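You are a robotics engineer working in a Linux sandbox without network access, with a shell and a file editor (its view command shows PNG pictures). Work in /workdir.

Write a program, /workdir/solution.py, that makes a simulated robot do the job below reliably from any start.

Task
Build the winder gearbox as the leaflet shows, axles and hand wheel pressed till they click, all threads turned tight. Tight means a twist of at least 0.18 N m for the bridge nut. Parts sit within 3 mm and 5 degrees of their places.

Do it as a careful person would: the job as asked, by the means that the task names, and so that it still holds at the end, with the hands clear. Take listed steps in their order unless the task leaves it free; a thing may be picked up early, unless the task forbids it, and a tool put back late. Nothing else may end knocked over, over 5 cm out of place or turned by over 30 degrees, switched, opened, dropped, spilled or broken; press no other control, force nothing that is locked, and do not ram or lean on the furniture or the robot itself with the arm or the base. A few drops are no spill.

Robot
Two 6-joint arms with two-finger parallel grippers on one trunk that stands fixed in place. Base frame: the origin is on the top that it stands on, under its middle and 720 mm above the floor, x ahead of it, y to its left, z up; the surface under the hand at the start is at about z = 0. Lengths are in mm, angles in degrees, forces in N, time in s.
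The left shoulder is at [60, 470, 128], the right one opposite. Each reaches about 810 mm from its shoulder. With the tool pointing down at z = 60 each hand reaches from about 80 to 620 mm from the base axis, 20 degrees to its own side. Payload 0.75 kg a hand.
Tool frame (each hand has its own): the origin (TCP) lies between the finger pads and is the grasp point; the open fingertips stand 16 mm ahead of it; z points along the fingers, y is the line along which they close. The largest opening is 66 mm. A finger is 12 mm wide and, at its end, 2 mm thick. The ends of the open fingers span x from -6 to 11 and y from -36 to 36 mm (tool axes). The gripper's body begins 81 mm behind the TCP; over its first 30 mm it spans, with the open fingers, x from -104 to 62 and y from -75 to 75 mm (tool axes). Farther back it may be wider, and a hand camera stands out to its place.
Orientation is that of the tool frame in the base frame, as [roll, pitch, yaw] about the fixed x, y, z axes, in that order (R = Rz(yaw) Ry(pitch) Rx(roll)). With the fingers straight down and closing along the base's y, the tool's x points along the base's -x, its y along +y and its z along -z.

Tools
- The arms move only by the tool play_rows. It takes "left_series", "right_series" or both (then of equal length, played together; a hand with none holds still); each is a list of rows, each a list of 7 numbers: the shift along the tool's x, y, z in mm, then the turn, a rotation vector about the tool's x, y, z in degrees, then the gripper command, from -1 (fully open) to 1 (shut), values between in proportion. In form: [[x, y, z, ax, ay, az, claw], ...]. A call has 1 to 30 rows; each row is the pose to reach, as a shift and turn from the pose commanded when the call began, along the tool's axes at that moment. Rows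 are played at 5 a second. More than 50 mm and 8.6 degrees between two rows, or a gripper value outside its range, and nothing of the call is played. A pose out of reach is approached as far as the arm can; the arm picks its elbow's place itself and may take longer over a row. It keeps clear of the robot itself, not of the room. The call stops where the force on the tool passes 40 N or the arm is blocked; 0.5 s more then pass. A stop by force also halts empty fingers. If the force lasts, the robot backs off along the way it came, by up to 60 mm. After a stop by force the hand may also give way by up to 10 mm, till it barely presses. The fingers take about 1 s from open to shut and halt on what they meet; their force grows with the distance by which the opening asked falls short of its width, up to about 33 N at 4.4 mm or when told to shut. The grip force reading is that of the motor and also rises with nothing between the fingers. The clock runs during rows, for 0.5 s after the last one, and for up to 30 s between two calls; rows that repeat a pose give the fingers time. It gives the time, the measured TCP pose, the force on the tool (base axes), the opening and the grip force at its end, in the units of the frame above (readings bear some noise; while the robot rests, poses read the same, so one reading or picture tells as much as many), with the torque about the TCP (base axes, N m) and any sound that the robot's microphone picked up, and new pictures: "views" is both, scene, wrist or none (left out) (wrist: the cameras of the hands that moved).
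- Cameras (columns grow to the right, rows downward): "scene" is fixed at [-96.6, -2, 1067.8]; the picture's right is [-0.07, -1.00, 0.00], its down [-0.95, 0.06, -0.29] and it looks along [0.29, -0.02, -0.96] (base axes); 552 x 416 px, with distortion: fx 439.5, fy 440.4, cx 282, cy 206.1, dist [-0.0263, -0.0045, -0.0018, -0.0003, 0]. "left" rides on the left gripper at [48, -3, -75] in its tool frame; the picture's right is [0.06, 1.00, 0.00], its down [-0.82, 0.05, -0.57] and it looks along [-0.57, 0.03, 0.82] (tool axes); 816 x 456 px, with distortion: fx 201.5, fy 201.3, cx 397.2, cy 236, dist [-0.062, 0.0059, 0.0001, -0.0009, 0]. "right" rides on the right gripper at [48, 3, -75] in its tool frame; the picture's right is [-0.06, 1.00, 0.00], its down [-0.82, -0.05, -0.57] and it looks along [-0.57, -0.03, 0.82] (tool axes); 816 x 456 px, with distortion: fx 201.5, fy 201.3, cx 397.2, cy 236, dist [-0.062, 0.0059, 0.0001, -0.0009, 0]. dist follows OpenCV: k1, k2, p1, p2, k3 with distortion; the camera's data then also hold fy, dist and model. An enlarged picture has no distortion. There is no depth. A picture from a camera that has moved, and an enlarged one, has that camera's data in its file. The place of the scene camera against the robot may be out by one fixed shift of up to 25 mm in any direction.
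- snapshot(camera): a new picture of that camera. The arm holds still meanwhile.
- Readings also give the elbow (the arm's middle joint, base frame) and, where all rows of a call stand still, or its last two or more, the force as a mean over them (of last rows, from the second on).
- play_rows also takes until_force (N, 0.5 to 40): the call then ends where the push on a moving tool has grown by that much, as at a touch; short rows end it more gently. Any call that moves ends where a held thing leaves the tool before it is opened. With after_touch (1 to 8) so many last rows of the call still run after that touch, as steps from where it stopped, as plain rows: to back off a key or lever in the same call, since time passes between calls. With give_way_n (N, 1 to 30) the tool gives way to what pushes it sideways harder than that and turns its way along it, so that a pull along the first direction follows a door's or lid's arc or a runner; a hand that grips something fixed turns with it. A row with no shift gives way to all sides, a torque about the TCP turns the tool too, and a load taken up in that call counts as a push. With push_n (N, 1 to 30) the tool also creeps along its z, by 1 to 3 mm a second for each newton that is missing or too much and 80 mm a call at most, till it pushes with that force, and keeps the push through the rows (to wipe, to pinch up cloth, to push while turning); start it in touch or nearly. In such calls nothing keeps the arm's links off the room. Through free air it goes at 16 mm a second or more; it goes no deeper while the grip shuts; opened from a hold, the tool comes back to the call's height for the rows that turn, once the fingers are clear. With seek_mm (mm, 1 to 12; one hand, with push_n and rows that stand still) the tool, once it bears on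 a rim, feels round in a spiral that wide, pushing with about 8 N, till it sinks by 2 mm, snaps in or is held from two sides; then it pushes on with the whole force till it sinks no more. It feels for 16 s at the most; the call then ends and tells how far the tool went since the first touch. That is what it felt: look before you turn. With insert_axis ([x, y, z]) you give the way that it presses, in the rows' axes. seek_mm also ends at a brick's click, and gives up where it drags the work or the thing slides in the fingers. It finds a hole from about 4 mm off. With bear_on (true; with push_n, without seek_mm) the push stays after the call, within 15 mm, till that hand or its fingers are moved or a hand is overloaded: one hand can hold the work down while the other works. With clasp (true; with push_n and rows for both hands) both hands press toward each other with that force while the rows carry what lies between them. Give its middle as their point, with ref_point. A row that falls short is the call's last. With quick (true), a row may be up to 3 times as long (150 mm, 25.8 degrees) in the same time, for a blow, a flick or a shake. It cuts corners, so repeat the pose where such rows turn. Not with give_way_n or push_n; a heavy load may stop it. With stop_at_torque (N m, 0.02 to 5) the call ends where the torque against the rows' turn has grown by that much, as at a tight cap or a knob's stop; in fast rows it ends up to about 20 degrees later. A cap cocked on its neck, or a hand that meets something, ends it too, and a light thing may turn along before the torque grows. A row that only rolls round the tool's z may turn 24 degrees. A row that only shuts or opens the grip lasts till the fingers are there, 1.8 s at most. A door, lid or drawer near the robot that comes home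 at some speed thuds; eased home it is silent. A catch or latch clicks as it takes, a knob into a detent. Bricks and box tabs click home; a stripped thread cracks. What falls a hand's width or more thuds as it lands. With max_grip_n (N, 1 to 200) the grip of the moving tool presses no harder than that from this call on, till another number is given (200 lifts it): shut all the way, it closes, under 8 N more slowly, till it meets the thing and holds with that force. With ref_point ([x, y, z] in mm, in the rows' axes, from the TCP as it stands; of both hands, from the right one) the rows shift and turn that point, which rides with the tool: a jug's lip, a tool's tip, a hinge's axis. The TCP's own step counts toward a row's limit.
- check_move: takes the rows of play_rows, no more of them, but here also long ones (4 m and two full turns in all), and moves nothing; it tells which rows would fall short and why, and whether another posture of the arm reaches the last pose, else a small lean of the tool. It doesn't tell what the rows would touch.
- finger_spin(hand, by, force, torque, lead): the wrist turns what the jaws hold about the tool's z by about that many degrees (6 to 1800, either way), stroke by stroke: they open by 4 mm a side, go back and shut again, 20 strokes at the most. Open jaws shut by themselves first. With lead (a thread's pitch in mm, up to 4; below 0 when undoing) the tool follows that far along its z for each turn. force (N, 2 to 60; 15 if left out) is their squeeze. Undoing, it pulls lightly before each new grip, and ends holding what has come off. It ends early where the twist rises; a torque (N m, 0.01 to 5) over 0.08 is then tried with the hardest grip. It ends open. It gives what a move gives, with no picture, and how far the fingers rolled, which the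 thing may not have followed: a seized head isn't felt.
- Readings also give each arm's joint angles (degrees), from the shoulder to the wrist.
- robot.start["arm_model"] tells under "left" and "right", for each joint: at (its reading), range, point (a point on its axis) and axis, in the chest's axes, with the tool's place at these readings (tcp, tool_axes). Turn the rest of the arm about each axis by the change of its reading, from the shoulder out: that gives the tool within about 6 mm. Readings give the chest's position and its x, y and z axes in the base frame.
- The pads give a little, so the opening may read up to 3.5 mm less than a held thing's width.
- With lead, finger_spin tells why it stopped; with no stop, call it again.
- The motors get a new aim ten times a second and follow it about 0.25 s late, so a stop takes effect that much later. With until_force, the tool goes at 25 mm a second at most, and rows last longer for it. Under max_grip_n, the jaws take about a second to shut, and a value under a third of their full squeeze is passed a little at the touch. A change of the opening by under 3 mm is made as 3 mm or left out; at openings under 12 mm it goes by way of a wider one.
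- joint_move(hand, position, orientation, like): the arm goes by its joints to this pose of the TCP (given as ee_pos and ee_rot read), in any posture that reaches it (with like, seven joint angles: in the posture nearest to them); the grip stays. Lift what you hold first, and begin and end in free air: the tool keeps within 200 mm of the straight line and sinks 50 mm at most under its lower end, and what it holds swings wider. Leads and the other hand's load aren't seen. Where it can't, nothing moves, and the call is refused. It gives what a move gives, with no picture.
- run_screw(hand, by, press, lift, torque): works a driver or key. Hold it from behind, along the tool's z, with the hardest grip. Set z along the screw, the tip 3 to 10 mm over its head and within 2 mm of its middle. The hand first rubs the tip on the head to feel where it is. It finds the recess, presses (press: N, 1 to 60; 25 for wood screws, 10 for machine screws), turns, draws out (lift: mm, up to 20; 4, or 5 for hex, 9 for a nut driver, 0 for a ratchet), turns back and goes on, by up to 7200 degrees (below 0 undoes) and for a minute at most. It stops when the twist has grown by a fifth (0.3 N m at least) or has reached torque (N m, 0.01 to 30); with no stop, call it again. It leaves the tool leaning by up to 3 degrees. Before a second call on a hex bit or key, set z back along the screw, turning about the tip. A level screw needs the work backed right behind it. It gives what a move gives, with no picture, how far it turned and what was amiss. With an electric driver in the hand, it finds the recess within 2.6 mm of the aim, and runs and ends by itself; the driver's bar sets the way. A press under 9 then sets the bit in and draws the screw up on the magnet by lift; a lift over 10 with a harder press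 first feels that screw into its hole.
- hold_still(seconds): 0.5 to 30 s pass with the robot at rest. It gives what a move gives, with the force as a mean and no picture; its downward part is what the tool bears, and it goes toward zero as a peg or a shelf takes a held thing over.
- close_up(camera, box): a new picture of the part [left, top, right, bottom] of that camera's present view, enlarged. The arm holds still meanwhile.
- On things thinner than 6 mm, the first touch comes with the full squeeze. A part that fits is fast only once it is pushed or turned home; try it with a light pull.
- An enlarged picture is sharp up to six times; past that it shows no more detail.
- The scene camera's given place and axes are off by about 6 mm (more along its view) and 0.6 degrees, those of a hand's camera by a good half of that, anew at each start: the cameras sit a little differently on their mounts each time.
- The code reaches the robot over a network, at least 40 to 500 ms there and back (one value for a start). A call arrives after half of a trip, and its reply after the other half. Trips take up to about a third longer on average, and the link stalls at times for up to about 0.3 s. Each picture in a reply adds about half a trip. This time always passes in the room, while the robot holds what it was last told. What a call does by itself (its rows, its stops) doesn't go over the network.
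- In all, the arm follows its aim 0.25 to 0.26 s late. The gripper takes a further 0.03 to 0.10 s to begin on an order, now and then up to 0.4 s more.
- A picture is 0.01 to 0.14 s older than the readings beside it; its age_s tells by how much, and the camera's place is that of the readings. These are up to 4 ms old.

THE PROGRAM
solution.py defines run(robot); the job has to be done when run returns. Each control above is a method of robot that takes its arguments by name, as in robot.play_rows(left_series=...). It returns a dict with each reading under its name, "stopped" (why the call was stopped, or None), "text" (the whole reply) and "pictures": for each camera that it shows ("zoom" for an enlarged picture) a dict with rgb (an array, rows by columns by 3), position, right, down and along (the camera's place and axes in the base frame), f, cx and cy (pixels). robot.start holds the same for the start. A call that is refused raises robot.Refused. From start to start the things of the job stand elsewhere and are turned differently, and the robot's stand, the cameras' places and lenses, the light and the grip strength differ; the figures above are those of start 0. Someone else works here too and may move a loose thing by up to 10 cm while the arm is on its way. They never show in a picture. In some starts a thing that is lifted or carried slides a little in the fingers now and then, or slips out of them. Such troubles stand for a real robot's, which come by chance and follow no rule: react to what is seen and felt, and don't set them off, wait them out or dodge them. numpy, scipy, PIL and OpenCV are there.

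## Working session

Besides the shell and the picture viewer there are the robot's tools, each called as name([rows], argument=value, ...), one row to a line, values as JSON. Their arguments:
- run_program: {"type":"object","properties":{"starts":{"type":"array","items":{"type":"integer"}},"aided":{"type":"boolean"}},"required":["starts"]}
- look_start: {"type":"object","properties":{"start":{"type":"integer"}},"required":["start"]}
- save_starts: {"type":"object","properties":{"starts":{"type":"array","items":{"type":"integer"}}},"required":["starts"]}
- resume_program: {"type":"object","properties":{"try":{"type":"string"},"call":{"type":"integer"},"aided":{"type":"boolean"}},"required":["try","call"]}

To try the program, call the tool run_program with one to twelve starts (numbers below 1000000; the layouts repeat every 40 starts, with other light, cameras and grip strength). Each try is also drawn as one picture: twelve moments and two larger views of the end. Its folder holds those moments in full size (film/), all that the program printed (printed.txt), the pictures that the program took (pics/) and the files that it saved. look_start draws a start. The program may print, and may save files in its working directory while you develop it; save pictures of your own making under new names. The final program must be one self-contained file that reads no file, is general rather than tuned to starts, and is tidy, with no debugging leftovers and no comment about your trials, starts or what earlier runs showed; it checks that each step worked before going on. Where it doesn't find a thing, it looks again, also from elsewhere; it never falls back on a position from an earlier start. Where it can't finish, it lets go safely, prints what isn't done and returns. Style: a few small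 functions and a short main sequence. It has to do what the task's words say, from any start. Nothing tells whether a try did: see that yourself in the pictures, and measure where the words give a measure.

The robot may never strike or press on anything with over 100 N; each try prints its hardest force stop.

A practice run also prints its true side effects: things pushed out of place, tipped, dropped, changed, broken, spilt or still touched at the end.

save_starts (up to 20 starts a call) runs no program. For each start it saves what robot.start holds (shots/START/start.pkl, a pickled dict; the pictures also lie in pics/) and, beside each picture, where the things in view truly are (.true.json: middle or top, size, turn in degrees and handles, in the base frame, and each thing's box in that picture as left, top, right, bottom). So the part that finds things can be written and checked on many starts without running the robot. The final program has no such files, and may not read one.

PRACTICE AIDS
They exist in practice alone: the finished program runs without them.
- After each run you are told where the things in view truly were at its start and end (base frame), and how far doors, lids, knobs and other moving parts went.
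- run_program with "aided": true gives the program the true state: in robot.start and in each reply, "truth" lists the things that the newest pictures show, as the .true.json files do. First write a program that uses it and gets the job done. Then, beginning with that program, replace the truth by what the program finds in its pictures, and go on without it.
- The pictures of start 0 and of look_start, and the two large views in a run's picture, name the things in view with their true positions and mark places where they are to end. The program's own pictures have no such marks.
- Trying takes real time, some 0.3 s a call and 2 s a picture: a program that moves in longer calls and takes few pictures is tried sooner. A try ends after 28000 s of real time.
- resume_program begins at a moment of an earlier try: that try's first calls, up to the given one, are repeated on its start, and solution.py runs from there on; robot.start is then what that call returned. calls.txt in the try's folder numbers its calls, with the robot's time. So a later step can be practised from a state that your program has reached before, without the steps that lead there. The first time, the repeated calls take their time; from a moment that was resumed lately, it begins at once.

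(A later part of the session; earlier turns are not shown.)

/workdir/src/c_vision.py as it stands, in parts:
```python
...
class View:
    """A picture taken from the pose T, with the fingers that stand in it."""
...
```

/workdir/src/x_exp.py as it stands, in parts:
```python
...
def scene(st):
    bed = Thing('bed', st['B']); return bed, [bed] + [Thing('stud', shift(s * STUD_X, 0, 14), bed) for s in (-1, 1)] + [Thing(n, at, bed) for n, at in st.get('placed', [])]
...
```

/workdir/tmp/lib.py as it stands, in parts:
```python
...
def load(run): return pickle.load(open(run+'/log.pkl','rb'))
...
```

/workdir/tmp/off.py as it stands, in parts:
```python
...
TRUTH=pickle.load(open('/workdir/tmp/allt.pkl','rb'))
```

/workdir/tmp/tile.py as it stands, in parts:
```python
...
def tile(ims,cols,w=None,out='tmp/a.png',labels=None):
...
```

```bash
cd /workdir; cat src/e_cal.py src/dev.py src/x_exp.py; cat tmp/mk.sh tmp/last.sh tmp/off.py tmp/tile.py
```

```text
# ---------------------------------------------------------------- calibration

Sight = namedtuple("Sight", "arm q view points uv normal")


def adjust(arms, bed, sights):
    """Fits both arms' faults and the bed's place to what was seen of the bed."""
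    doubt = np.tile([1.8] * 6 + [0.4] * 3 + [0.25] * 3, 2)

    def misfit(x):
        B, off = pose((*x[24:26], 0), (0, 0, x[26])), []
        for s in sights:
            camera = s.arm.camera(s.q, x[:12] if s.arm is arms[0] else x[12:24])
            off.append(((s.view.pixels(carry(B, s.points), camera) - s.uv) * s.normal).sum(1))
        return np.r_[np.concatenate(off), 0.6 * x[:24] / doubt]

    count = sum(len(s.uv) for s in sights)
    x = np.r_[arms[0].fault, arms[1].fault, bed.T[:2, 3], heading(bed.T[:3, 0])]
    x = least_squares(misfit, x, loss=lambda z: lenient(z, count), f_scale=max(0.3, 40 / count), max_nfev=25).x
    arms[0].fault, arms[1].fault, bed.at = x[:12], x[12:24], pose((*x[24:26], 0), (0, 0, x[26]))
    for s in sights:
        s.view.T = s.arm.camera(s.q, s.arm.fault)
        s.view.fingers.at = tool_at(s.q + s.arm.fault[:6], s.arm.side)


def find_ring(view, near, channel, reach):
    """The middle of the bed's teal (channel 1) or blue (channel 2) ring, and how sure that is."""
    cells = near + grid(reach + 24, 1).reshape(2 * reach + 49, -1, 3)
    colours = np.log(view.sample(view.pixels(cells)))
    tint = np.nan_to_num(colours[..., channel] - colours[..., 0])
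    r = norm(grid(24, 1), axis=1).reshape(49, 49)
    band, rest = np.exp(-(r - 15.5) ** 2 / 4), np.exp(-(r - 11) ** 2 / 4) + np.exp(-(r - 20) ** 2 / 4)
    score = cv2.matchTemplate(tint, (band / band.sum() - rest / rest.sum()).astype(np.float32), cv2.TM_CCOEFF_NORMED)
    return cells[24:-24, 24:-24].reshape(-1, 3)[score.argmax()], score.max()


def calibrate(arms, bed, studs):
    rings = np.array([(-2 * PITCH, 0, BED_TOP), (2 * PITCH, 0, BED_TOP)])
    corners = [(x, y, BED_TOP) for x in (-160, 160) for y in (-55, 55)]
    sights = []
    for arm in arms:
        for back, height, roll, lean in ((70, 200, 0, 0), (40, 150, 70, 0), (40, 150, -70, 0), (160, 130, 0, 25),
                                         (0, 210, 140 * arm.side, 0)):
            away = (bed.T[:3, 3] - SHOULDER * [1, arm.side, 0]) * [1, 1, 0]
            place = bed.T[:3, 3] - unit(away) * max(back, norm(away) - 500) + UP * height
            place[0] = min(place[0], 330)
            arm.travel(downward(place, heading(away) + 180 + roll, lean), rest=4)
            view = arm.look(carry(bed.T, corners))
            found = [find_ring(view, carry(bed.T, rings[i]), 1 + i, 55) for i in (0, 1)]
            if min(score for _, score in found) > 0.45:
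                uv = view.pixels([place for place, _ in found])
                scale = norm(found[0][0] - view.T[:3, 3]) / view.f[0]
                sights.append(Sight(arm, arm.q, view, rings.repeat(2, 0), uv.repeat(2, 0), np.tile(np.eye(2), (2, 1)) * scale))
                adjust(arms, bed, sights)
        arm.travel(downward((280, 400 * arm.side, 220), 180), rest=0)
    for reach in (2.5, 1.5, 1.0, 0.7):
        for i, s in enumerate(sights):
            edges = s.view.outline([bed], studs)
            sights[i] = Sight(*s[:3], carry(inv(bed.T), edges[:, :3]), *trace(s.view, edges, reach))
        adjust(arms, bed, sights)
    return sights

import pickle, os, time
np.set_printoptions(suppress=True, linewidth=200, precision=2)
LOG = []
OUT = []
class Rec:
    def __init__(s, robot): s.r = robot; s.start = robot.start; s.Refused = robot.Refused; s.last = robot.start; LOG.append(('start', {}, robot.start))
    def __getattr__(s, n):
        def f(**k):
            r = getattr(s.r, n)(**k); LOG.append((n, k, r))
            if 'left_ee_pos' in r: s.last = r
            return r
        return f
def P(*a): OUT.append('[%d] ' % (len(LOG) - 1) + ' '.join(('%.2f' % x if isinstance(x, float) else str(x)) for x in a))
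def save(**state):
    pickle.dump(LOG, open('log.pkl', 'wb')); open('out.txt', 'w').write('\n'.join(OUT) + '\n'); pickle.dump(state, open('state.pkl', 'wb'))
def mark(v, pts, name, im=None, col=(0, 0, 255)):
    if im is None: im = (255 * ((v.rgb[..., ::-1] - 8) / 255) ** 0.7).astype(np.uint8).copy()
    for u in v.pixels(pts[:, :3]): cv2.circle(im, (int(u[0] * 8), int(u[1] * 8)), 7, col, -1, cv2.LINE_AA, 3)
    cv2.imwrite('m%03d_%s.png' % (len(LOG) - 1, name), im); return im
def box(T, r, h): return carry(T, [(x, y, z) for x in (-r, r) for y in (-r, r) for z in (0, h)])
def say(A, tag):
    r = A.robot.last; extra = [l for l in r['text'].split('\n') if not l.startswith(('left_', 'right_', 'chest', 'time', 'left joints', 'right joints', 'stops so', 'stopped'))]
    P(tag, 't', r['time'], 'at', A.T[:3, 3], 'F', A.reading('ft_force'), 'M', A.reading('moment'), 'w', A.reading('gripper_width'), '|', (r['stopped'] or '')[:110], extra or '')
def raw(A, rows, **k):
    return A.call('play_rows', **{A.name + '_series': [[*r, 1 - A.opening / 33] for r in rows]}, views='none', **k)
KEYS = ('fault', 'mount', 'command', 'opening')
def store(arms, **k): return dict(arms=[{n: getattr(a, n) for n in KEYS} for a in arms], faults={a.side: np.r_[a.fault[:6], untwist(twist(a.fault[6:]) @ a.mount @ inv(MOUNT[a.side]))] for a in arms}, **k)
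def begin(robot, run=None):
    rb = Rec(robot); readings = dict(robot.start); arms = [Arm(rb, s, readings) for s in (1, -1)]; st = {}
    if run:
        st = pickle.load(open(f'/workdir/runs/{run}/state.pkl', 'rb'))
        for a, d in zip(arms, st['arms']): a.__dict__.update(d)
    return rb, arms, st

def hand_at(point, yaw, lean=0): return downward(point, yaw, lean) @ pose(-TIP)
def cage(t, m=4): return box(t.T, t.shape.radius + m, t.shape.height)
def locate(A, t, reach, screens=(), shape=None):
    v = A.look(cage(t, reach + 2)); best = (-1,)
    teeth = [x.teeth[0] for x in t.shape.tiers if x.teeth]
    for ph in (np.arange(0, 360 / min(teeth), 360 / max(teeth) / 4) if teeth else [0]):
        c = Thing(t.name, t.T @ spin(2, ph)); E = v.outline([c], screens); m = grid(reach, 0.8); s = match(v, E, m, 0.5)
        if s.max() > best[0]: best = (s.max(), pose(m[s.argmax()]) @ c.T)
    t.at = best[1]; T, g = fit(v, t.T, v.outline([t], screens), np.array([3, 3, 1, .5, .5, 3]), (1, .6, .4)); t.at = T
    P('locate', t.name, best[0], g, untwist(T)); mark(v, v.outline([t], screens), 'loc')
def inhand(A, t):
    v = A.look(cage(t)); T0 = t.T; E = v.outline([t]); m = np.array([a + UP * z for a in grid(3, .5) for z in (-2, 0, 2)]); s = match(v, E, m, .4); t.at = inv(A.T) @ pose(m[s.argmax()]) @ t.T
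    T, g = fit(v, t.T, v.outline([t]), np.array([2, 2, 1.5, 2, 2, 3]), (1, .6, .4)); t.at = inv(A.T) @ T
    P('inhand', t.name, s.max(), g, untwist(inv(T0) @ T), 'foot', t.at[:3, 3], 'axis', t.at[:3, 2]); mark(v, v.outline([t]), 'held')
def pick(A, t, h, yaw, lean=0, opening=None, screens=(), reach=10, **k):
    p = t.T[:3, 3]; A.travel(hand_at([*p[:2], 115], yaw, lean), rest=0); A.opening = opening or min(66, 2 * t.shape.radius + 16)
    A.glide(hand_at(p + UP * (t.shape.height + 10), yaw, lean), step=25, rest=4); locate(A, t, reach, screens)
    G = hand_at(carry(t.T, UP * h), yaw, lean); A.glide(pose(UP * (t.shape.height - h + 4)) @ G); A.settle(G, TIP, 1.0, 1.2); P('at', carry(inv(t.T) @ A.T, TIP))
    T = A.T; A.grip(0, **k); say(A, 'grip'); t.at = inv(T) @ t.T; t.at[1, 3] = 0; t.base = A
    A.glide(pose(UP * 25) @ A.T, rest=0); A.glide(pose(UP * (100 - t.T[2, 3])) @ A.T, step=30, rest=0)
def see_bed(A, bed, feats, screens):
    v = A.look(carry(bed.T, [(x, y, 14) for x in (-135, 135) for y in (-42, 42)])); E = v.outline(feats, screens)
    T, g = fit(v, bed.T, E, np.array([3, 3, .5, .15, .15, 1]), (2.5, 1.5, 1, .6)); P('bed', len(E), g, untwist(inv(bed.T) @ T)); bed.at = T; mark(v, v.outline(feats, screens), 'bed')
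def over(A, t, place, yaw, lean=0):
    """tool pose that puts the held part upright with its foot at place"""
    T = downward((0, 0, 0), yaw, lean); ax = (T @ t.at)[:3, 2]; T = pose(turn=np.degrees(np.cross(ax, UP))) @ T
    return pose(place - (T @ t.at)[:3, 3]) @ T
def push(A, force, point, rows=4):
    q = A.q; y = yielding(q + A.fault[:6], A.side, -UP * force, point)
    return A.play([q + sag(q) + y + FRICTION * np.clip(y / 0.3, -1, 1)] * rows)
def thread(A, t, bed, fixed, x, entry, seat, yaw, lean=0, wiggle=False, release=True):
    rel = lambda: carry(inv(bed.T) @ t.T, (0, 0, 0)) - (x, 0, 0)
    tip = lambda tag: P(tag, rel(), (inv(bed.T) @ t.T)[:2, 2] * 57, 'F', A.reading('ft_force'), A.heard)
    goal = lambda z, turn=0: over(A, t, carry(bed.T, (x, 0, z)), yaw + turn, lean)
    A.travel(goal(100), rest=0); A.glide(goal(entry + 12), step=25, rest=4); inhand(A, t)
    see_bed(A, bed, [f for f in fixed if f.name in ('bed', 'stud', 'axle')], fixed + [t])
    for i in range(4):
        A.settle(goal(entry + 3.5), t.at[:3, 3]); tip('hover'); A.glide(goal(entry - 6), step=3); tip('enter')
        if rel()[2] < entry - 3: break
        A.look(cage(t)); A.glide(goal(entry + 10), rest=4); inhand(A, t)
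    else: raise Exception('no entry')
    A.glide(goal(seat - 2), step=8); tip('down')
    if wiggle:
        for turn in (4, 8, 12, 16, 20, 12, 4, -4):
            if rel()[2] < seat + 3: break
            A.glide(goal(rel()[2] - 3, turn), rest=1); tip('turn %d' % turn)
    if t.name == 'axle':
        for F in (6, 10, 14, 18):
            if A.heard: break
            push(A, F, t.T[:3, 3]); tip(F)
        A.heard = ''
    if not release: return
    A.glide(A.T, rest=0); A.grip(A.reading('gripper_width') + 9); t.base, t.at = bed, shift(x, 0, seat); fixed.append(t)
    A.glide(pose(UP * (112 - carry(A.T, TIP)[2])) @ A.T, step=15, rest=3); say(A, 'clear'); v = A.look(cage(t, 25)); mark(v, v.outline([t], fixed), 'done')
def scene(st):
    bed = Thing('bed', st['B']); return bed, [bed] + [Thing('stud', shift(s * STUD_X, 0, 14), bed) for s in (-1, 1)] + [Thing(n, at, bed) for n, at in st.get('placed', [])]
def keep(st, arms, bed, fixed): save(**{**st, **store(arms), 'B': bed.T, 'placed': [(f.name, f.at) for f in fixed[3:]]})
cd /workdir; cat src/[a-e]_*.py src/dev.py src/x_exp.py - > solution.py
cd /workdir; R=$(ls -d runs/* | tail -1); echo $R; cat $R/out.txt; tail -1 $R/calls.txt
import sys,pickle,glob,time
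for f in ('a_math','b_shapes','c_vision'): exec(open(f'/workdir/src/{f}.py').read())
sys.path.insert(0,'/workdir/tmp'); from tile import tile
np.set_printoptions(suppress=True, linewidth=200, precision=2)
def ee(r,n): return pose(r[n+'_ee_pos'],Rotation.from_euler('xyz',r[n+'_ee_rot'],degrees=True).as_rotvec(degrees=True))
def setfault(v,fault):
    v.tool=tool_at(v.q+fault[:6],v.side); v.T=v.tool@twist(fault[6:])@MOUNT[v.side]; v.fingers=Thing('fingers',v.tool,shape=Fingers(v.width))
def zooms(run,faults=None):
    L=pickle.load(open(f'/workdir/runs/{run}/log.pkl','rb')); out=[]
    for i,(n,k,r) in enumerate(L):
        if n=='close_up' and k['camera']!='scene':
            nm=k['camera']; side=1 if nm=='left' else -1
            v=View(r['pictures']['zoom'],None,None); v.side=side; v.i=i; v.q=joints_for(ee(last,nm),side); v.width=last[nm+'_gripper_width']; v.truth=r.get('truth')
            setfault(v,faults[side] if faults else np.zeros(12)); out.append(v)
        elif 'left_ee_pos' in r: last=r
    return out
def draw(v,pts,col=(0,0,255),im=None,gamma=.7):
    if im is None: im=(255*((v.rgb[...,::-1]-8)/255)**gamma).astype(np.uint8).copy()
    for u in v.pixels(pts[:,:3]): cv2.circle(im,(int(u[0]*8),int(u[1]*8)),7,col,-1,cv2.LINE_AA,3)
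    return im
TRUTH=pickle.load(open('/workdir/tmp/allt.pkl','rb'))
import sys,cv2,numpy as np
def tile(ims,cols,w=None,out='tmp/a.png',labels=None):
    w=w or ims[0].shape[1]
    ims=[cv2.resize(i,(w,int(i.shape[0]*w/i.shape[1])),interpolation=cv2.INTER_AREA if w<i.shape[1] else cv2.INTER_CUBIC) for i in ims]
    if labels:
        for i,l in zip(ims,labels): cv2.putText(i,str(l),(4,14),0,0.45,(0,255,255),1)
    rows=[]
    for r in range(0,len(ims),cols):
        row=ims[r:r+cols]; h=max(i.shape[0] for i in row)
        row=[np.pad(i,((0,h-i.shape[0]),(0,0),(0,0))) for i in row]+[np.zeros((h,w,3),np.uint8)]*(cols-len(row))
        rows.append(np.hstack(row))
    cv2.imwrite(out,np.vstack(rows))
if __name__=='__main__':
    cols,w=int(sys.argv[1]),int(sys.argv[2])
    tile([cv2.imread(f) for f in sys.argv[3:]],cols,w,labels=[f.split('/')[-1][:-4] for f in sys.argv[3:]])
```

```bash
cd /workdir; ls start0 start0/pics; ls runs; cat runs/016_start0/out.txt; ls runs/016_start0; python3 - <<'EOF'
import pickle
T=pickle.load(open('/workdir/tmp/allt.pkl','rb'))
print(type(T)); 
for x in (T[0] if not isinstance(T[0],dict) else T[0].items()): print(x)
EOF
```

```text
start0:
pics

start0/pics:
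000_left.json
000_left.png
000_right.json
000_right.png
000_scene.json
000_scene.png
002_start1
004_start3
005_start0
006_start0
006_start2
006_start26
007_start2
007_start26
008_start1
008_start12
008_start21
008_start24
008_start27
008_start3
008_start39
008_start7
009_start21
010_start0
011_start0
012_start0
013_start0
014_start0
014_start2
014_start21
014_start26
015_start0
016_start0
[3] locate axle 0.56 0.61 [350.41 244.01   5.88   0.05  -0.03   0.  ]
[5] at [ 0.37 -0.33 27.42]
[6] grip t 100.00 at [344.07 244.17  48.21] F [-0.6, 2.5, 2.7] M [-0.11, -0.03, 0.04] w 4.40 |  
[11] inhand axle 0.69 0.80 [-1.49  1.11 -0.62 -0.64 -0.12 -0.01] foot [18.83  1.11 39.98] axis [-0.5   0.   -0.86]
[12] bed 321 0.86 [ 0.89  0.25  0.26  0.02 -0.02 -0.17]
[15] hover [ 0.08  0.42 18.55] [-0.07  0.03] F [-2.1, 3.2, 1.4] 
[16] enter [0.96 0.36 9.55] [-0.3  -0.21] F [0.7, -0.4, 5.0] 
[17] down [0.77 0.05 6.17] [-0.33 -0.15] F [-0.7, -2.0, 4.1] 
[18] 6 [-0.38 -0.77  4.71] [ 0.03 -0.26] F [1.0, -3.2, 6.4] 
[19] 10 [-1.06 -1.1   4.25] [ 0.46 -0.55] F [1.8, -4.5, 8.5] 
[20] 14 [-1.07 -1.24  4.27] [ 0.66 -0.84] F [1.8, -7.5, 12.6] 
[21] 18 [-2.34 -2.04  3.16] [ 1.4  -1.15] F [1.4, -4.2, 13.3] 
[24] clear t 132.70 at [193.55 -26.05 129.76] F [2.0, -2.6, -4.5] M [0.07, 0.0, -0.04] w 13.60 |  
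[28] locate axle 0.44 0.76 [344.65 283.3    5.61  -0.06  -0.07  -0.  ]
[30] at [ 0.3   0.04 27.01]
[31] grip t 146.20 at [344.13 284.52  49.31] F [-0.2, 0.7, 4.1] M [-0.04, 0.04, -0.07] w 4.40 |  
[36] inhand axle 0.72 0.86 [ 1.83  1.09 -2.16 -0.21 -0.63  0.  ] foot [ 9.33  1.1  45.23] axis [-0.25  0.   -0.97]
[37] bed 258 0.94 [-0.69 -0.47 -0.17 -0.   -0.01  0.02]
[43] hover [ 0.39  0.02 18.39] [-0.14  0.02] F [0.3, -2.2, 0.1] 
[44] enter [0.7  0.54 9.16] [-0.45 -0.28] F [0.2, 0.9, 4.2] 
[45] down [0.49 0.35 6.03] [-0.02 -0.01] F [-3.4, 8.5, 0.1] 
[46] 6 [-0.41 -0.18  3.97] [ 0.2  -0.03] F [0.9, -5.2, 7.4] 
[47] 10 [-0.5  -0.65  2.99] [0.29 0.02] F [0.8, -5.5, 9.1] heard: snap
[50] clear t 178.70 at [199.49   5.1  130.24] F [0.3, -0.4, -5.9] M [-0.12, 0.03, -0.1] w 13.60 |  
[54] locate axle 0.58 0.86 [343.87 323.55   5.58   0.04  -0.06  -0.06]
[56] at [-0.29  0.38 26.94]
[57] grip t 191.40 at [345.21 323.19  48.57] F [-1.7, 1.1, 2.4] M [0.06, -0.07, 0.08] w 4.40 |  
[62] inhand axle 0.58 0.65 [ 1.43  0.87  1.84 -0.53  0.07 -0.  ] foot [ 1.47  0.87 41.81] axis [-0.01  0.01 -1.  ]
[63] bed 617 0.59 [-0.24 -0.07 -0.08  0.    0.06  0.05]
[64] hover [-0.31  0.2  17.73] [-0.15 -0.15] F [1.0, 1.9, 1.9] 
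[65] enter [-0.36 -0.08  8.46] [-0.06 -0.14] F [0.4, -1.3, 3.7] 
[66] down [0.05 0.05 8.21] [-0.26 -0.03] F [-1.4, 2.8, 10.6] 
[67] 6 [-0.16 -0.41  7.21] [-0.26 -0.02] F [0.7, -0.9, 10.2] heard: snap
[70] clear t 214.70 at [206.38  39.45 129.37] F [0.9, -1.4, -5.2] M [-0.11, -0.04, 0.06] w 13.60 |  
[74] locate axle 0.58 0.84 [343.29 362.11   5.57  -0.01  -0.05  -0.05]
[76] at [ 0.64 -0.7  26.76]
[77] grip t 227.90 at [346.03 361.18  48.02] F [1.8, -0.3, 4.6] M [-0.04, 0.17, -0.04] w 4.40 |  
[82] inhand axle 0.55 0.49 [ 1.69 -0.03 -1.84  0.04 -0.15  0.  ] foot [ 2.07 -0.03 45.29] axis [ 0. -0. -1.]
[83] bed 773 0.55 [-0.21 -0.16  0.03 -0.02  0.05 -0.12]
[85] hover [ 0.35 -0.16 18.71] [-0.15 -0.02] F [-3.6, 9.1, 0.2] 
[86] enter [ 0.69  0.62 13.13] [-0.46 -0.29] F [1.5, -3.4, 12.8] 
[89] inhand axle 0.55 0.57 [-0.32 -0.15  0.05  0.58 -0.52 -0.  ] foot [ 2.39 -0.18 45.25] axis [ 0.01 -0.01 -1.  ]
[95] hover [ 0.51  0.33 17.88] [-0.28 -0.08] F [0.1, 0.4, 0.9] 
[96] enter [ 0.37  1.23 13.17] [-0.28 -0.37] F [1.8, -1.3, 12.4] 
[99] inhand axle 0.52 0.63 [-3.76 -0.23 -0.16  0.22  0.57  0.02] foot [ 6.15 -0.41 45.45] axis [ 0.   -0.02 -1.  ]
[105] hover [ 0.4   0.05 17.74] [-0.22 -0.08] F [0.9, -2.3, 0.0] 
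[106] enter [ 0.92  1.02 12.57] [-0.42 -0.37] F [0.9, -1.7, 12.4] 
[109] inhand axle 0.53 0.55 [ 2.29  0.03  1.65 -0.19 -0.31 -0.  ] foot [ 3.86 -0.4  43.79] axis [ 0.01 -0.01 -1.  ]
[111] hover [ 0.38 -0.06 19.45] [-0.02  0.09] F [-3.7, 9.5, -0.5] 
[112] enter [ 1.15  1.12 14.25] [-0.32 -0.29] F [0.0, -2.3, 13.9] 
[115] inhand axle 0.47 0.40 [-3.21 -0.05 -2.31  0.17  0.5   0.01] foot [ 7.05 -0.42 46.12] axis [-0.   -0.01 -1.  ]
calls.txt
film
film.png
log.pkl
m003_loc.png
m011_held.png
m012_bed.png
m025_done.png
m028_loc.png
m036_held.png
m037_bed.png
m051_done.png
m054_loc.png
m062_held.png
m063_bed.png
m071_done.png
m074_loc.png
m082_held.png
m083_bed.png
m089_held.png
m099_held.png
m109_held.png
m115_held.png
out.txt
pics
printed.txt
solution.py
state.pkl
<class 'dict'>
{'name': 'gearbox bed', 'centre': [213.0, 36.0, 39.0], 'size': [260.0, 76.0, 78.0], 'yaw': -102.0, 'tilt': 0, 'foot_top_z': [0.0, 78.0], 'box': [422, -20, 696, 118]}
{'name': 'short spacer', 'centre': [295.0, 310.0, 4.0], 'size': [13.0, 13.0, 9.0], 'yaw': 98.0, 'tilt': 0, 'foot_top_z': [0.0, 9.0], 'box': [687, 123, 705, 136]}
{'name': 'medium spacer', 'centre': [298.0, 371.0, 9.0], 'size': [13.0, 13.0, 18.0], 'yaw': 66.0, 'tilt': 0, 'foot_top_z': [0.0, 18.0], 'box': [720, 126, 751, 138]}
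{'name': 'long spacer', 'centre': [132.0, 202.0, 13.0], 'size': [13.0, 13.0, 27.0], 'yaw': 2.0, 'tilt': 0, 'foot_top_z': [0.0, 27.0]}
{'name': 'input gear', 'centre': [182.0, -403.0, 34.0], 'size': [27.0, 27.0, 67.0], 'yaw': -75.0, 'tilt': 0, 'foot_top_z': [0.0, 67.0], 'box': [73, -5, 178, 60]}
{'name': 'double gear', 'centre': [333.0, -167.0, 9.0], 'size': [51.0, 51.0, 17.0], 'yaw': -42.0, 'tilt': 0, 'foot_top_z': [0.0, 17.0], 'box': [353, 137, 391, 177]}
{'name': 'double gear', 'centre': [87.0, -269.0, 9.0], 'size': [51.0, 51.0, 17.0], 'yaw': -8.0, 'tilt': 0, 'foot_top_z': [0.0, 17.0]}
{'name': 'double gear', 'centre': [109.0, -156.0, 9.0], 'size': [51.0, 51.0, 17.0], 'yaw': 8.0, 'tilt': 0, 'foot_top_z': [0.0, 17.0]}
{'name': 'output gear', 'centre': [277.0, -267.0, 10.0], 'size': [51.0, 51.0, 20.0], 'yaw': 142.0, 'tilt': 0, 'foot_top_z': [0.0, 20.0], 'box': [268, 92, 313, 139]}
{'name': 'pillar', 'centre': [207.0, 362.0, 24.0], 'size': [13.0, 13.0, 48.0], 'yaw': 174.0, 'tilt': 0, 'foot_top_z': [0.0, 48.0], 'box': [778, 23, 846, 56]}
{'name': 'pillar', 'centre': [308.0, 188.0, 24.0], 'size': [13.0, 13.0, 48.0], 'yaw': 51.0, 'tilt': 0, 'foot_top_z': [0.0, 48.0], 'box': [612, 130, 658, 147]}
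{'name': 'gearbox bridge', 'centre': [350.0, 40.0, 15.0], 'size': [256.0, 30.0, 6.0], 'yaw': -90.0, 'tilt': 0, 'foot_top_z': [12.0, 18.0], 'box': [429, 152, 608, 185]}
{'name': 'gear axle', 'centre': [355.0, 391.0, 38.0], 'size': [6.0, 6.0, 64.0], 'yaw': -90.0, 'tilt': 0, 'foot_top_z': [6.0, 70.0], 'box': [729, 172, 788, 183]}
{'name': 'gear axle', 'centre': [355.0, 353.0, 38.0], 'size': [6.0, 6.0, 64.0], 'yaw': -90.0, 'tilt': 0, 'foot_top_z': [6.0, 70.0], 'box': [708, 172, 760, 183]}
{'name': 'gear axle', 'centre': [355.0, 315.0, 38.0], 'size': [6.0, 6.0, 64.0], 'yaw': -90.0, 'tilt': 0, 'foot_top_z': [6.0, 70.0], 'box': [687, 172, 734, 184]}
{'name': 'gear axle', 'centre': [355.0, 277.0, 38.0], 'size': [6.0, 6.0, 64.0], 'yaw': -90.0, 'tilt': 0, 'foot_top_z': [6.0, 70.0], 'box': [666, 172, 709, 185]}
```

View /workdir/start0/pics/000_scene.png

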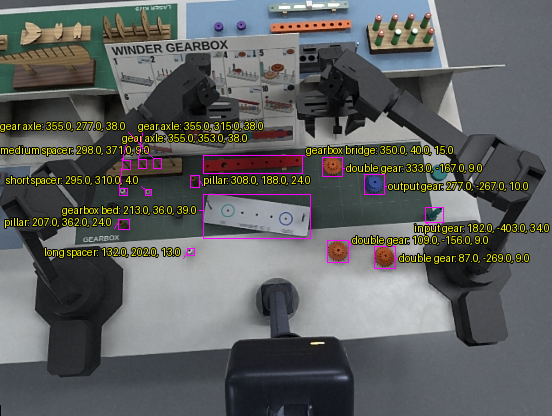

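```bash
cd /workdir; tail -32 runs/014_start0/solution.py; cat runs/014_start0/out.txt; python3 - <<'EOF'
import pickle,numpy as np
np.set_printoptions(suppress=True, precision=2, linewidth=200)
for s in (0,2,21,26):
    st=pickle.load(open(f'/workdir/runs/014_start{s}/state.pkl','rb')); print(s,[k for k in st]); 
    for a in st['arms']: print(a['fault'])
EOF
```

```text
            return r
        return f
def P(*a): OUT.append('[%d] ' % (len(LOG) - 1) + ' '.join(('%.2f' % x if isinstance(x, float) else str(x)) for x in a))
def save(**state):
    pickle.dump(LOG, open('log.pkl', 'wb')); open('out.txt', 'w').write('\n'.join(OUT) + '\n'); pickle.dump(state, open('state.pkl', 'wb'))
def mark(v, pts, name, im=None, col=(0, 0, 255)):
    if im is None: im = (255 * ((v.rgb[..., ::-1] - 8) / 255) ** 0.7).astype(np.uint8).copy()
    for u in v.pixels(pts[:, :3]): cv2.circle(im, (int(u[0] * 8), int(u[1] * 8)), 7, col, -1, cv2.LINE_AA, 3)
    cv2.imwrite('m%03d_%s.png' % (len(LOG) - 1, name), im); return im
def box(T, r, h): return carry(T, [(x, y, z) for x in (-r, r) for y in (-r, r) for z in (0, h)])
def say(A, tag):
    r = A.robot.last; extra = [l for l in r['text'].split('\n') if not l.startswith(('left_', 'right_', 'chest', 'time', 'left joints', 'right joints', 'stops so', 'stopped'))]
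    P(tag, 't', r['time'], 'at', A.T[:3, 3], 'F', A.reading('ft_force'), 'M', A.reading('moment'), 'w', A.reading('gripper_width'), '|', (r['stopped'] or '')[:110], extra or '')
def raw(A, rows, **k):
    return A.call('play_rows', **{A.name + '_series': [[*r, 1 - A.opening / 33] for r in rows]}, views='none', **k)
KEYS = ('fault', 'mount', 'command', 'opening')
def store(arms, **k): return dict(arms=[{n: getattr(a, n) for n in KEYS} for a in arms], faults={a.side: np.r_[a.fault[:6], untwist(twist(a.fault[6:]) @ a.mount @ inv(MOUNT[a.side]))] for a in arms}, **k)
def begin(robot, run=None):
    rb = Rec(robot); readings = dict(robot.start); arms = [Arm(rb, s, readings) for s in (1, -1)]; st = {}
    if run:
        st = pickle.load(open(f'/workdir/runs/{run}/state.pkl', 'rb'))
        for a, d in zip(arms, st['arms']): a.__dict__.update(d)
    return rb, arms, st
def run(robot):
    rb,arms,st=begin(robot); L,R=arms
    try:
        t=robot.start['truth'][0]; bed=Thing('bed',pose((*t['centre'][:2],0),(0,0,t['yaw']))); studs=[Thing('stud',shift(s*STUD_X,0,14),bed) for s in (-1,1)]
        for A in arms:
            P('fingers',A.find_fingers(),untwist(A.mount@inv(MOUNT[A.side]))); A.jump(A.aim(downward((*A.T[:2,3],250),180)))
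        R.travel(downward((280,-400,220),180))
        s=calibrate(arms,bed,studs); P(len(s),L.fault,R.fault,untwist(bed.T),t['centre'],t['yaw']); st['B']=bed.T; st['used']=[x.q for x in s]
    finally: save(**{**st,**store(arms)})
[1] fingers True [ 3.02 -2.16  2.31  0.08  0.05 -0.18]
[3] fingers True [-3.97  0.58  9.28 -0.12  0.06  0.21]
[31] 10 [-0.07  0.22  0.17  1.62  3.11 -0.04  0.12  1.11  0.72  0.2  -0.04 -0.  ] [-1.05 -0.12 -0.28  3.46  1.62 -2.35  0.02 -0.14  0.2  -0.28  0.06 -0.05] [ 208.03   39.66    0.     -0.     -0.   -101.59] [213.0, 36.0, 39.0] -102.00
0 ['B', 'used', 'arms', 'faults']
[-0.07  0.22  0.17  1.62  3.11 -0.04  0.12  1.11  0.72  0.2  -0.04 -0.  ]
[-1.05 -0.12 -0.28  3.46  1.62 -2.35  0.02 -0.14  0.2  -0.28  0.06 -0.05]
2 ['B', 'used', 'arms', 'faults']
[ 1.02 -0.08  0.57 -1.61 -1.6  -0.35  0.06 -0.29 -0.35 -0.03 -0.06 -0.01]
[-2.29 -0.28  0.17  4.53  0.38  2.04 -0.05  0.05  0.57  0.22 -0.19  0.04]
21 ['B', 'used', 'arms', 'faults']
[-0.71  0.78 -0.17  2.37 -1.12 -0.62 -0.06  0.04 -0.45 -0.06 -0.03 -0.01]
[ 0.21  0.03 -0.17  1.21 -1.13  1.71  0.06  0.43  0.23  0.07 -0.03  0.03]
26 ['B', 'used', 'arms', 'faults']
[ 0.31  0.07  0.05 -2.2  -0.52  2.64 -0.12  0.18  0.44 -0.09 -0.04  0.05]
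[ 0.45 -0.2   0.09 -1.91  0.96  1.53  0.44 -0.45  1.35 -0.34 -0.08  0.03]
```

```bash
cd /workdir; python3 - <<'EOF'
import cv2,sys
sys.path.insert(0,'tmp'); from tile import tile
import glob
ims=[cv2.imread(sorted(glob.glob(f'shots/{s}/pics/*scene.png'))[0]) for s in (1,3,7,12,21,24)]
tile(ims,3,552,labels=(1,3,7,12,21,24))
EOF
ls shots/1 shots/1/pics; ls runs/008_start1/pics | head -30
```

```text
shots/1:
pics
start.pkl

shots/1/pics:
000_left.json
000_left.png
000_left.true.json
000_right.json
000_right.png
000_right.true.json
000_scene.json
000_scene.png
000_scene.true.json
000_left.json
000_left.png
000_right.json
000_right.png
000_scene.json
000_scene.png
006_zoom.json
006_zoom.png
009_zoom.json
009_zoom.png
013_zoom.json
013_zoom.png
017_zoom.json
017_zoom.png
021_zoom.json
021_zoom.png
024_zoom.json
024_zoom.png
030_zoom.json
030_zoom.png
033_zoom.json
033_zoom.png
037_zoom.json
037_zoom.png
041_zoom.json
041_zoom.png
045_zoom.json
045_zoom.png
048_zoom.json
048_zoom.png
```

View /workdir/tmp/a.png

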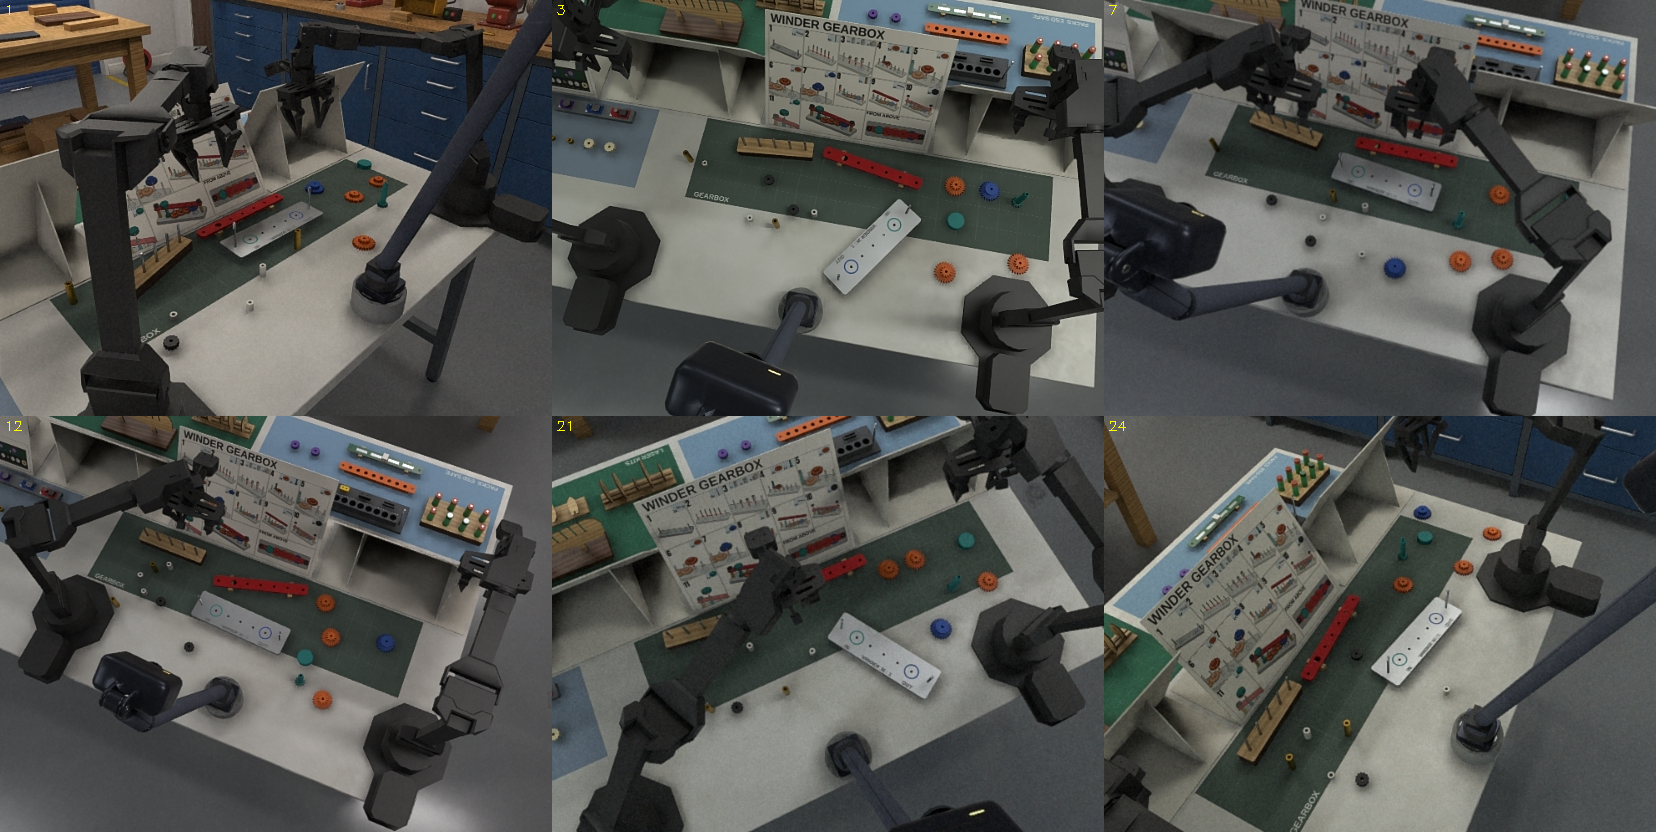

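```bash
cd /workdir; python3 - <<'EOF'
exec(open('/workdir/tmp/off.py').read())
import json
def cam(s):
    p=pickle.load(open(f'shots/{s}/start.pkl','rb'))['pictures']['scene']
    T=np.eye(4); T[:3,:3]=np.c_[p['right'],p['down'],p['along']]; T[:3,3]=p['position']; return View(p,T,None),p
def ray(v,p,uv):
    K=np.array([[p['f'],0,p['cx']],[0,p['fy'],p['cy']],[0,0,1]]); xy=cv2.undistortPoints(np.array([[uv]],float),K,np.array(p['dist']))[0,0]
    return v.T[:3,:3]@np.r_[xy,1]
for s,c in ((3,[(215,123),(379,150),(213,10),(406,40)]),(0,[(130,151),(300,149),(105,41),(299,34)])):
    v,p=cam(s); o=v.T[:3,3]; r=[ray(v,p,x) for x in c]
    b=[o-x*o[2]/x[2] for x in r[:2]]; print(s,'foot',b,norm(b[0]-b[1]))
    for z in (150,180,200,220,250):
        t=[o+x*(z-o[2])/x[2] for x in r[2:]]; print(z,t,norm(t[0]-t[1]))
for s in range(40):
    T=TRUTH[s]; br=[t for t in T if 'bridge' in t['name']]; ax=[t for t in T if 'axle' in t['name']]; bed=T[0]
    print(s,bed['centre'][:2],bed['yaw'],'|',[(t['centre'][:2],t['yaw']) for t in br],max([t['centre'][0] for t in ax]+[0]),[t['yaw'] for t in ax][:1], 'maxx',max(t['centre'][0] for t in T))
EOF
```

```text
3 foot [array([444.96, 193.77,   0.  ]), array([ 448.  , -233.28,    0.  ])] 427.0578121461706
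150 [array([669.73, 230.38, 150.  ]), array([ 671.32, -241.2 ,  150.  ])] 471.5782861753199
180 [array([646.36, 220.68, 180.  ]), array([ 647.9 , -236.22,  180.  ])] 456.9010908383974
200 [array([630.78, 214.21, 200.  ]), array([ 632.29, -232.91,  200.  ])] 447.11629394711576
220 [array([615.21, 207.74, 220.  ]), array([ 616.68, -229.59,  220.  ])] 437.33149705583406
250 [array([591.84, 198.04, 250.  ]), array([ 593.27, -224.61,  250.  ])] 422.6543017189116
0 foot [array([407.59, 368.64,   0.  ]), array([383.67, -81.18,   0.  ])] 450.4509837797177
150 [array([639.22, 390.64, 150.  ]), array([626.55, -91.82, 150.  ])] 482.6255150315616
180 [array([615.16, 377.8 , 180.  ]), array([602.91, -88.89, 180.  ])] 466.8500024460887
200 [array([599.13, 369.25, 200.  ]), array([587.15, -86.93, 200.  ])] 456.33299405577367
220 [array([583.1 , 360.69, 220.  ]), array([571.39, -84.97, 220.  ])] 445.8159856654585
250 [array([559.04, 347.86, 250.  ]), array([547.75, -82.04, 250.  ])] 430.04047307998576
0 [213.0, 36.0] -102.0 | [([350.0, 40.0], -90.0)] 355.0 [-90.0] maxx 355.0
1 [309.0, -28.0] -91.0 | [([400.0, -10.0], -90.0)] 385.0 [-72.0] maxx 400.0
2 [293.0, 2.0] -88.0 | [([400.0, -10.0], -90.0)] 405.0 [-88.0] maxx 405.0
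3 [180.0, -137.0] 144.0 | [([374.0, -105.0], -100.0)] 385.0 [-84.0] maxx 385.0
4 [264.0, -7.0] 86.0 | [([350.0, 40.0], -90.0)] 355.0 [-90.0] maxx 355.0
5 [277.0, 22.0] -103.0 | [([389.0, 11.0], -93.0)] 402.0 [-88.0] maxx 402.0
6 [182.0, 44.0] 90.0 | [([350.0, 40.0], -90.0)] 277.0 [-91.0] maxx 350.0
7 [312.0, -100.0] -96.0 | [([403.0, -128.0], -88.0)] 399.0 [-98.0] maxx 403.0
8 [287.0, -13.0] -91.0 | [([386.0, -109.0], -87.0)] 403.0 [-88.0] maxx 403.0
9 [244.0, 49.0] -87.0 | [([343.0, -59.0], -95.0)] 333.0 [-90.0] maxx 343.0
10 [226.0, -46.0] 56.0 | [([401.0, -64.0], -90.0)] 406.0 [-89.0] maxx 406.0
11 [259.0, 16.0] -95.0 | [([355.0, -43.0], -97.0)] 385.0 [-71.0] maxx 385.0
12 [203.0, 41.0] -93.0 | [([319.0, 32.0], -74.0)] 336.0 [-90.0] maxx 341.0
13 [202.0, 51.0] -90.0 | [([287.0, 104.0], -94.0)] 356.0 [-92.0] maxx 356.0
14 [252.0, -23.0] 69.0 | [([382.0, -58.0], -91.0)] 381.0 [-93.0] maxx 382.0
15 [261.0, 2.0] -91.0 | [([391.0, -13.0], -82.0)] 373.0 [-78.0] maxx 408.0
16 [295.0, -10.0] -90.0 | [([400.0, -10.0], -90.0)] 405.0 [-90.0] maxx 405.0
17 [260.0, -41.0] 71.0 | [([393.0, 2.0], -84.0)] 383.0 [-79.0] maxx 393.0
18 [303.0, 27.0] -92.0 | [([395.0, -11.0], -87.0)] 407.0 [-90.0] maxx 407.0
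19 [249.0, -22.0] -87.0 | [([352.0, -89.0], -93.0)] 373.0 [-91.0] maxx 373.0
20 [295.0, -110.0] -90.0 | [([390.0, -76.0], -94.0)] 405.0 [-90.0] maxx 415.0
21 [167.0, -171.0] -148.0 | [([400.0, -110.0], -90.0)] 404.0 [-98.0] maxx 404.0
22 [277.0, 54.0] -72.0 | [([398.0, -28.0], -91.0)] 405.0 [-90.0] maxx 405.0
23 [188.0, -72.0] -140.0 | [([389.0, -58.0], -87.0)] 393.0 [-83.0] maxx 393.0
24 [208.0, -175.0] -100.0 | [([389.0, -95.0], -86.0)] 391.0 [-87.0] maxx 391.0
25 [253.0, 19.0] -93.0 | [([350.0, 40.0], -90.0)] 320.0 [-94.0] maxx 351.0
26 [255.0, -25.0] 97.0 | [([358.0, 23.0], -83.0)] 372.0 [-90.0] maxx 372.0
27 [247.0, 38.0] -99.0 | [([344.0, -2.0], -89.0)] 346.0 [-92.0] maxx 346.0
28 [281.0, -25.0] -87.0 | [([382.0, 20.0], -97.0)] 351.0 [-90.0] maxx 397.0
29 [284.0, -18.0] -87.0 | [([380.0, -39.0], -92.0)] 367.0 [-98.0] maxx 380.0
30 [297.0, -2.0] -93.0 | [([394.0, -8.0], -85.0)] 403.0 [-93.0] maxx 403.0
31 [309.0, -10.0] -85.0 | [([401.0, -16.0], -90.0)] 405.0 [-90.0] maxx 405.0
32 [234.0, 49.0] 102.0 | [([400.0, -10.0], -90.0)] 405.0 [-90.0] maxx 405.0
33 [299.0, -22.0] -85.0 | [([395.0, -18.0], -91.0)] 380.0 [-84.0] maxx 402.0
34 [293.0, -39.0] -85.0 | [([395.0, 15.0], -85.0)] 384.0 [-75.0] maxx 406.0
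35 [293.0, -2.0] -91.0 | [([394.0, -87.0], -86.0)] 405.0 [-90.0] maxx 405.0
36 [233.0, -5.0] -37.0 | [([400.0, -10.0], -90.0)] 361.0 [-78.0] maxx 400.0
37 [309.0, -11.0] -92.0 | [([397.0, -7.0], -90.0)] 392.0 [-103.0] maxx 397.0
38 [193.0, -96.0] -9.0 | [([393.0, -117.0], -92.0)] 405.0 [-89.0] maxx 405.0
39 [115.0, -40.0] 83.0 | [([327.0, -29.0], -98.0)] 347.0 [-98.0] maxx 364.0
```

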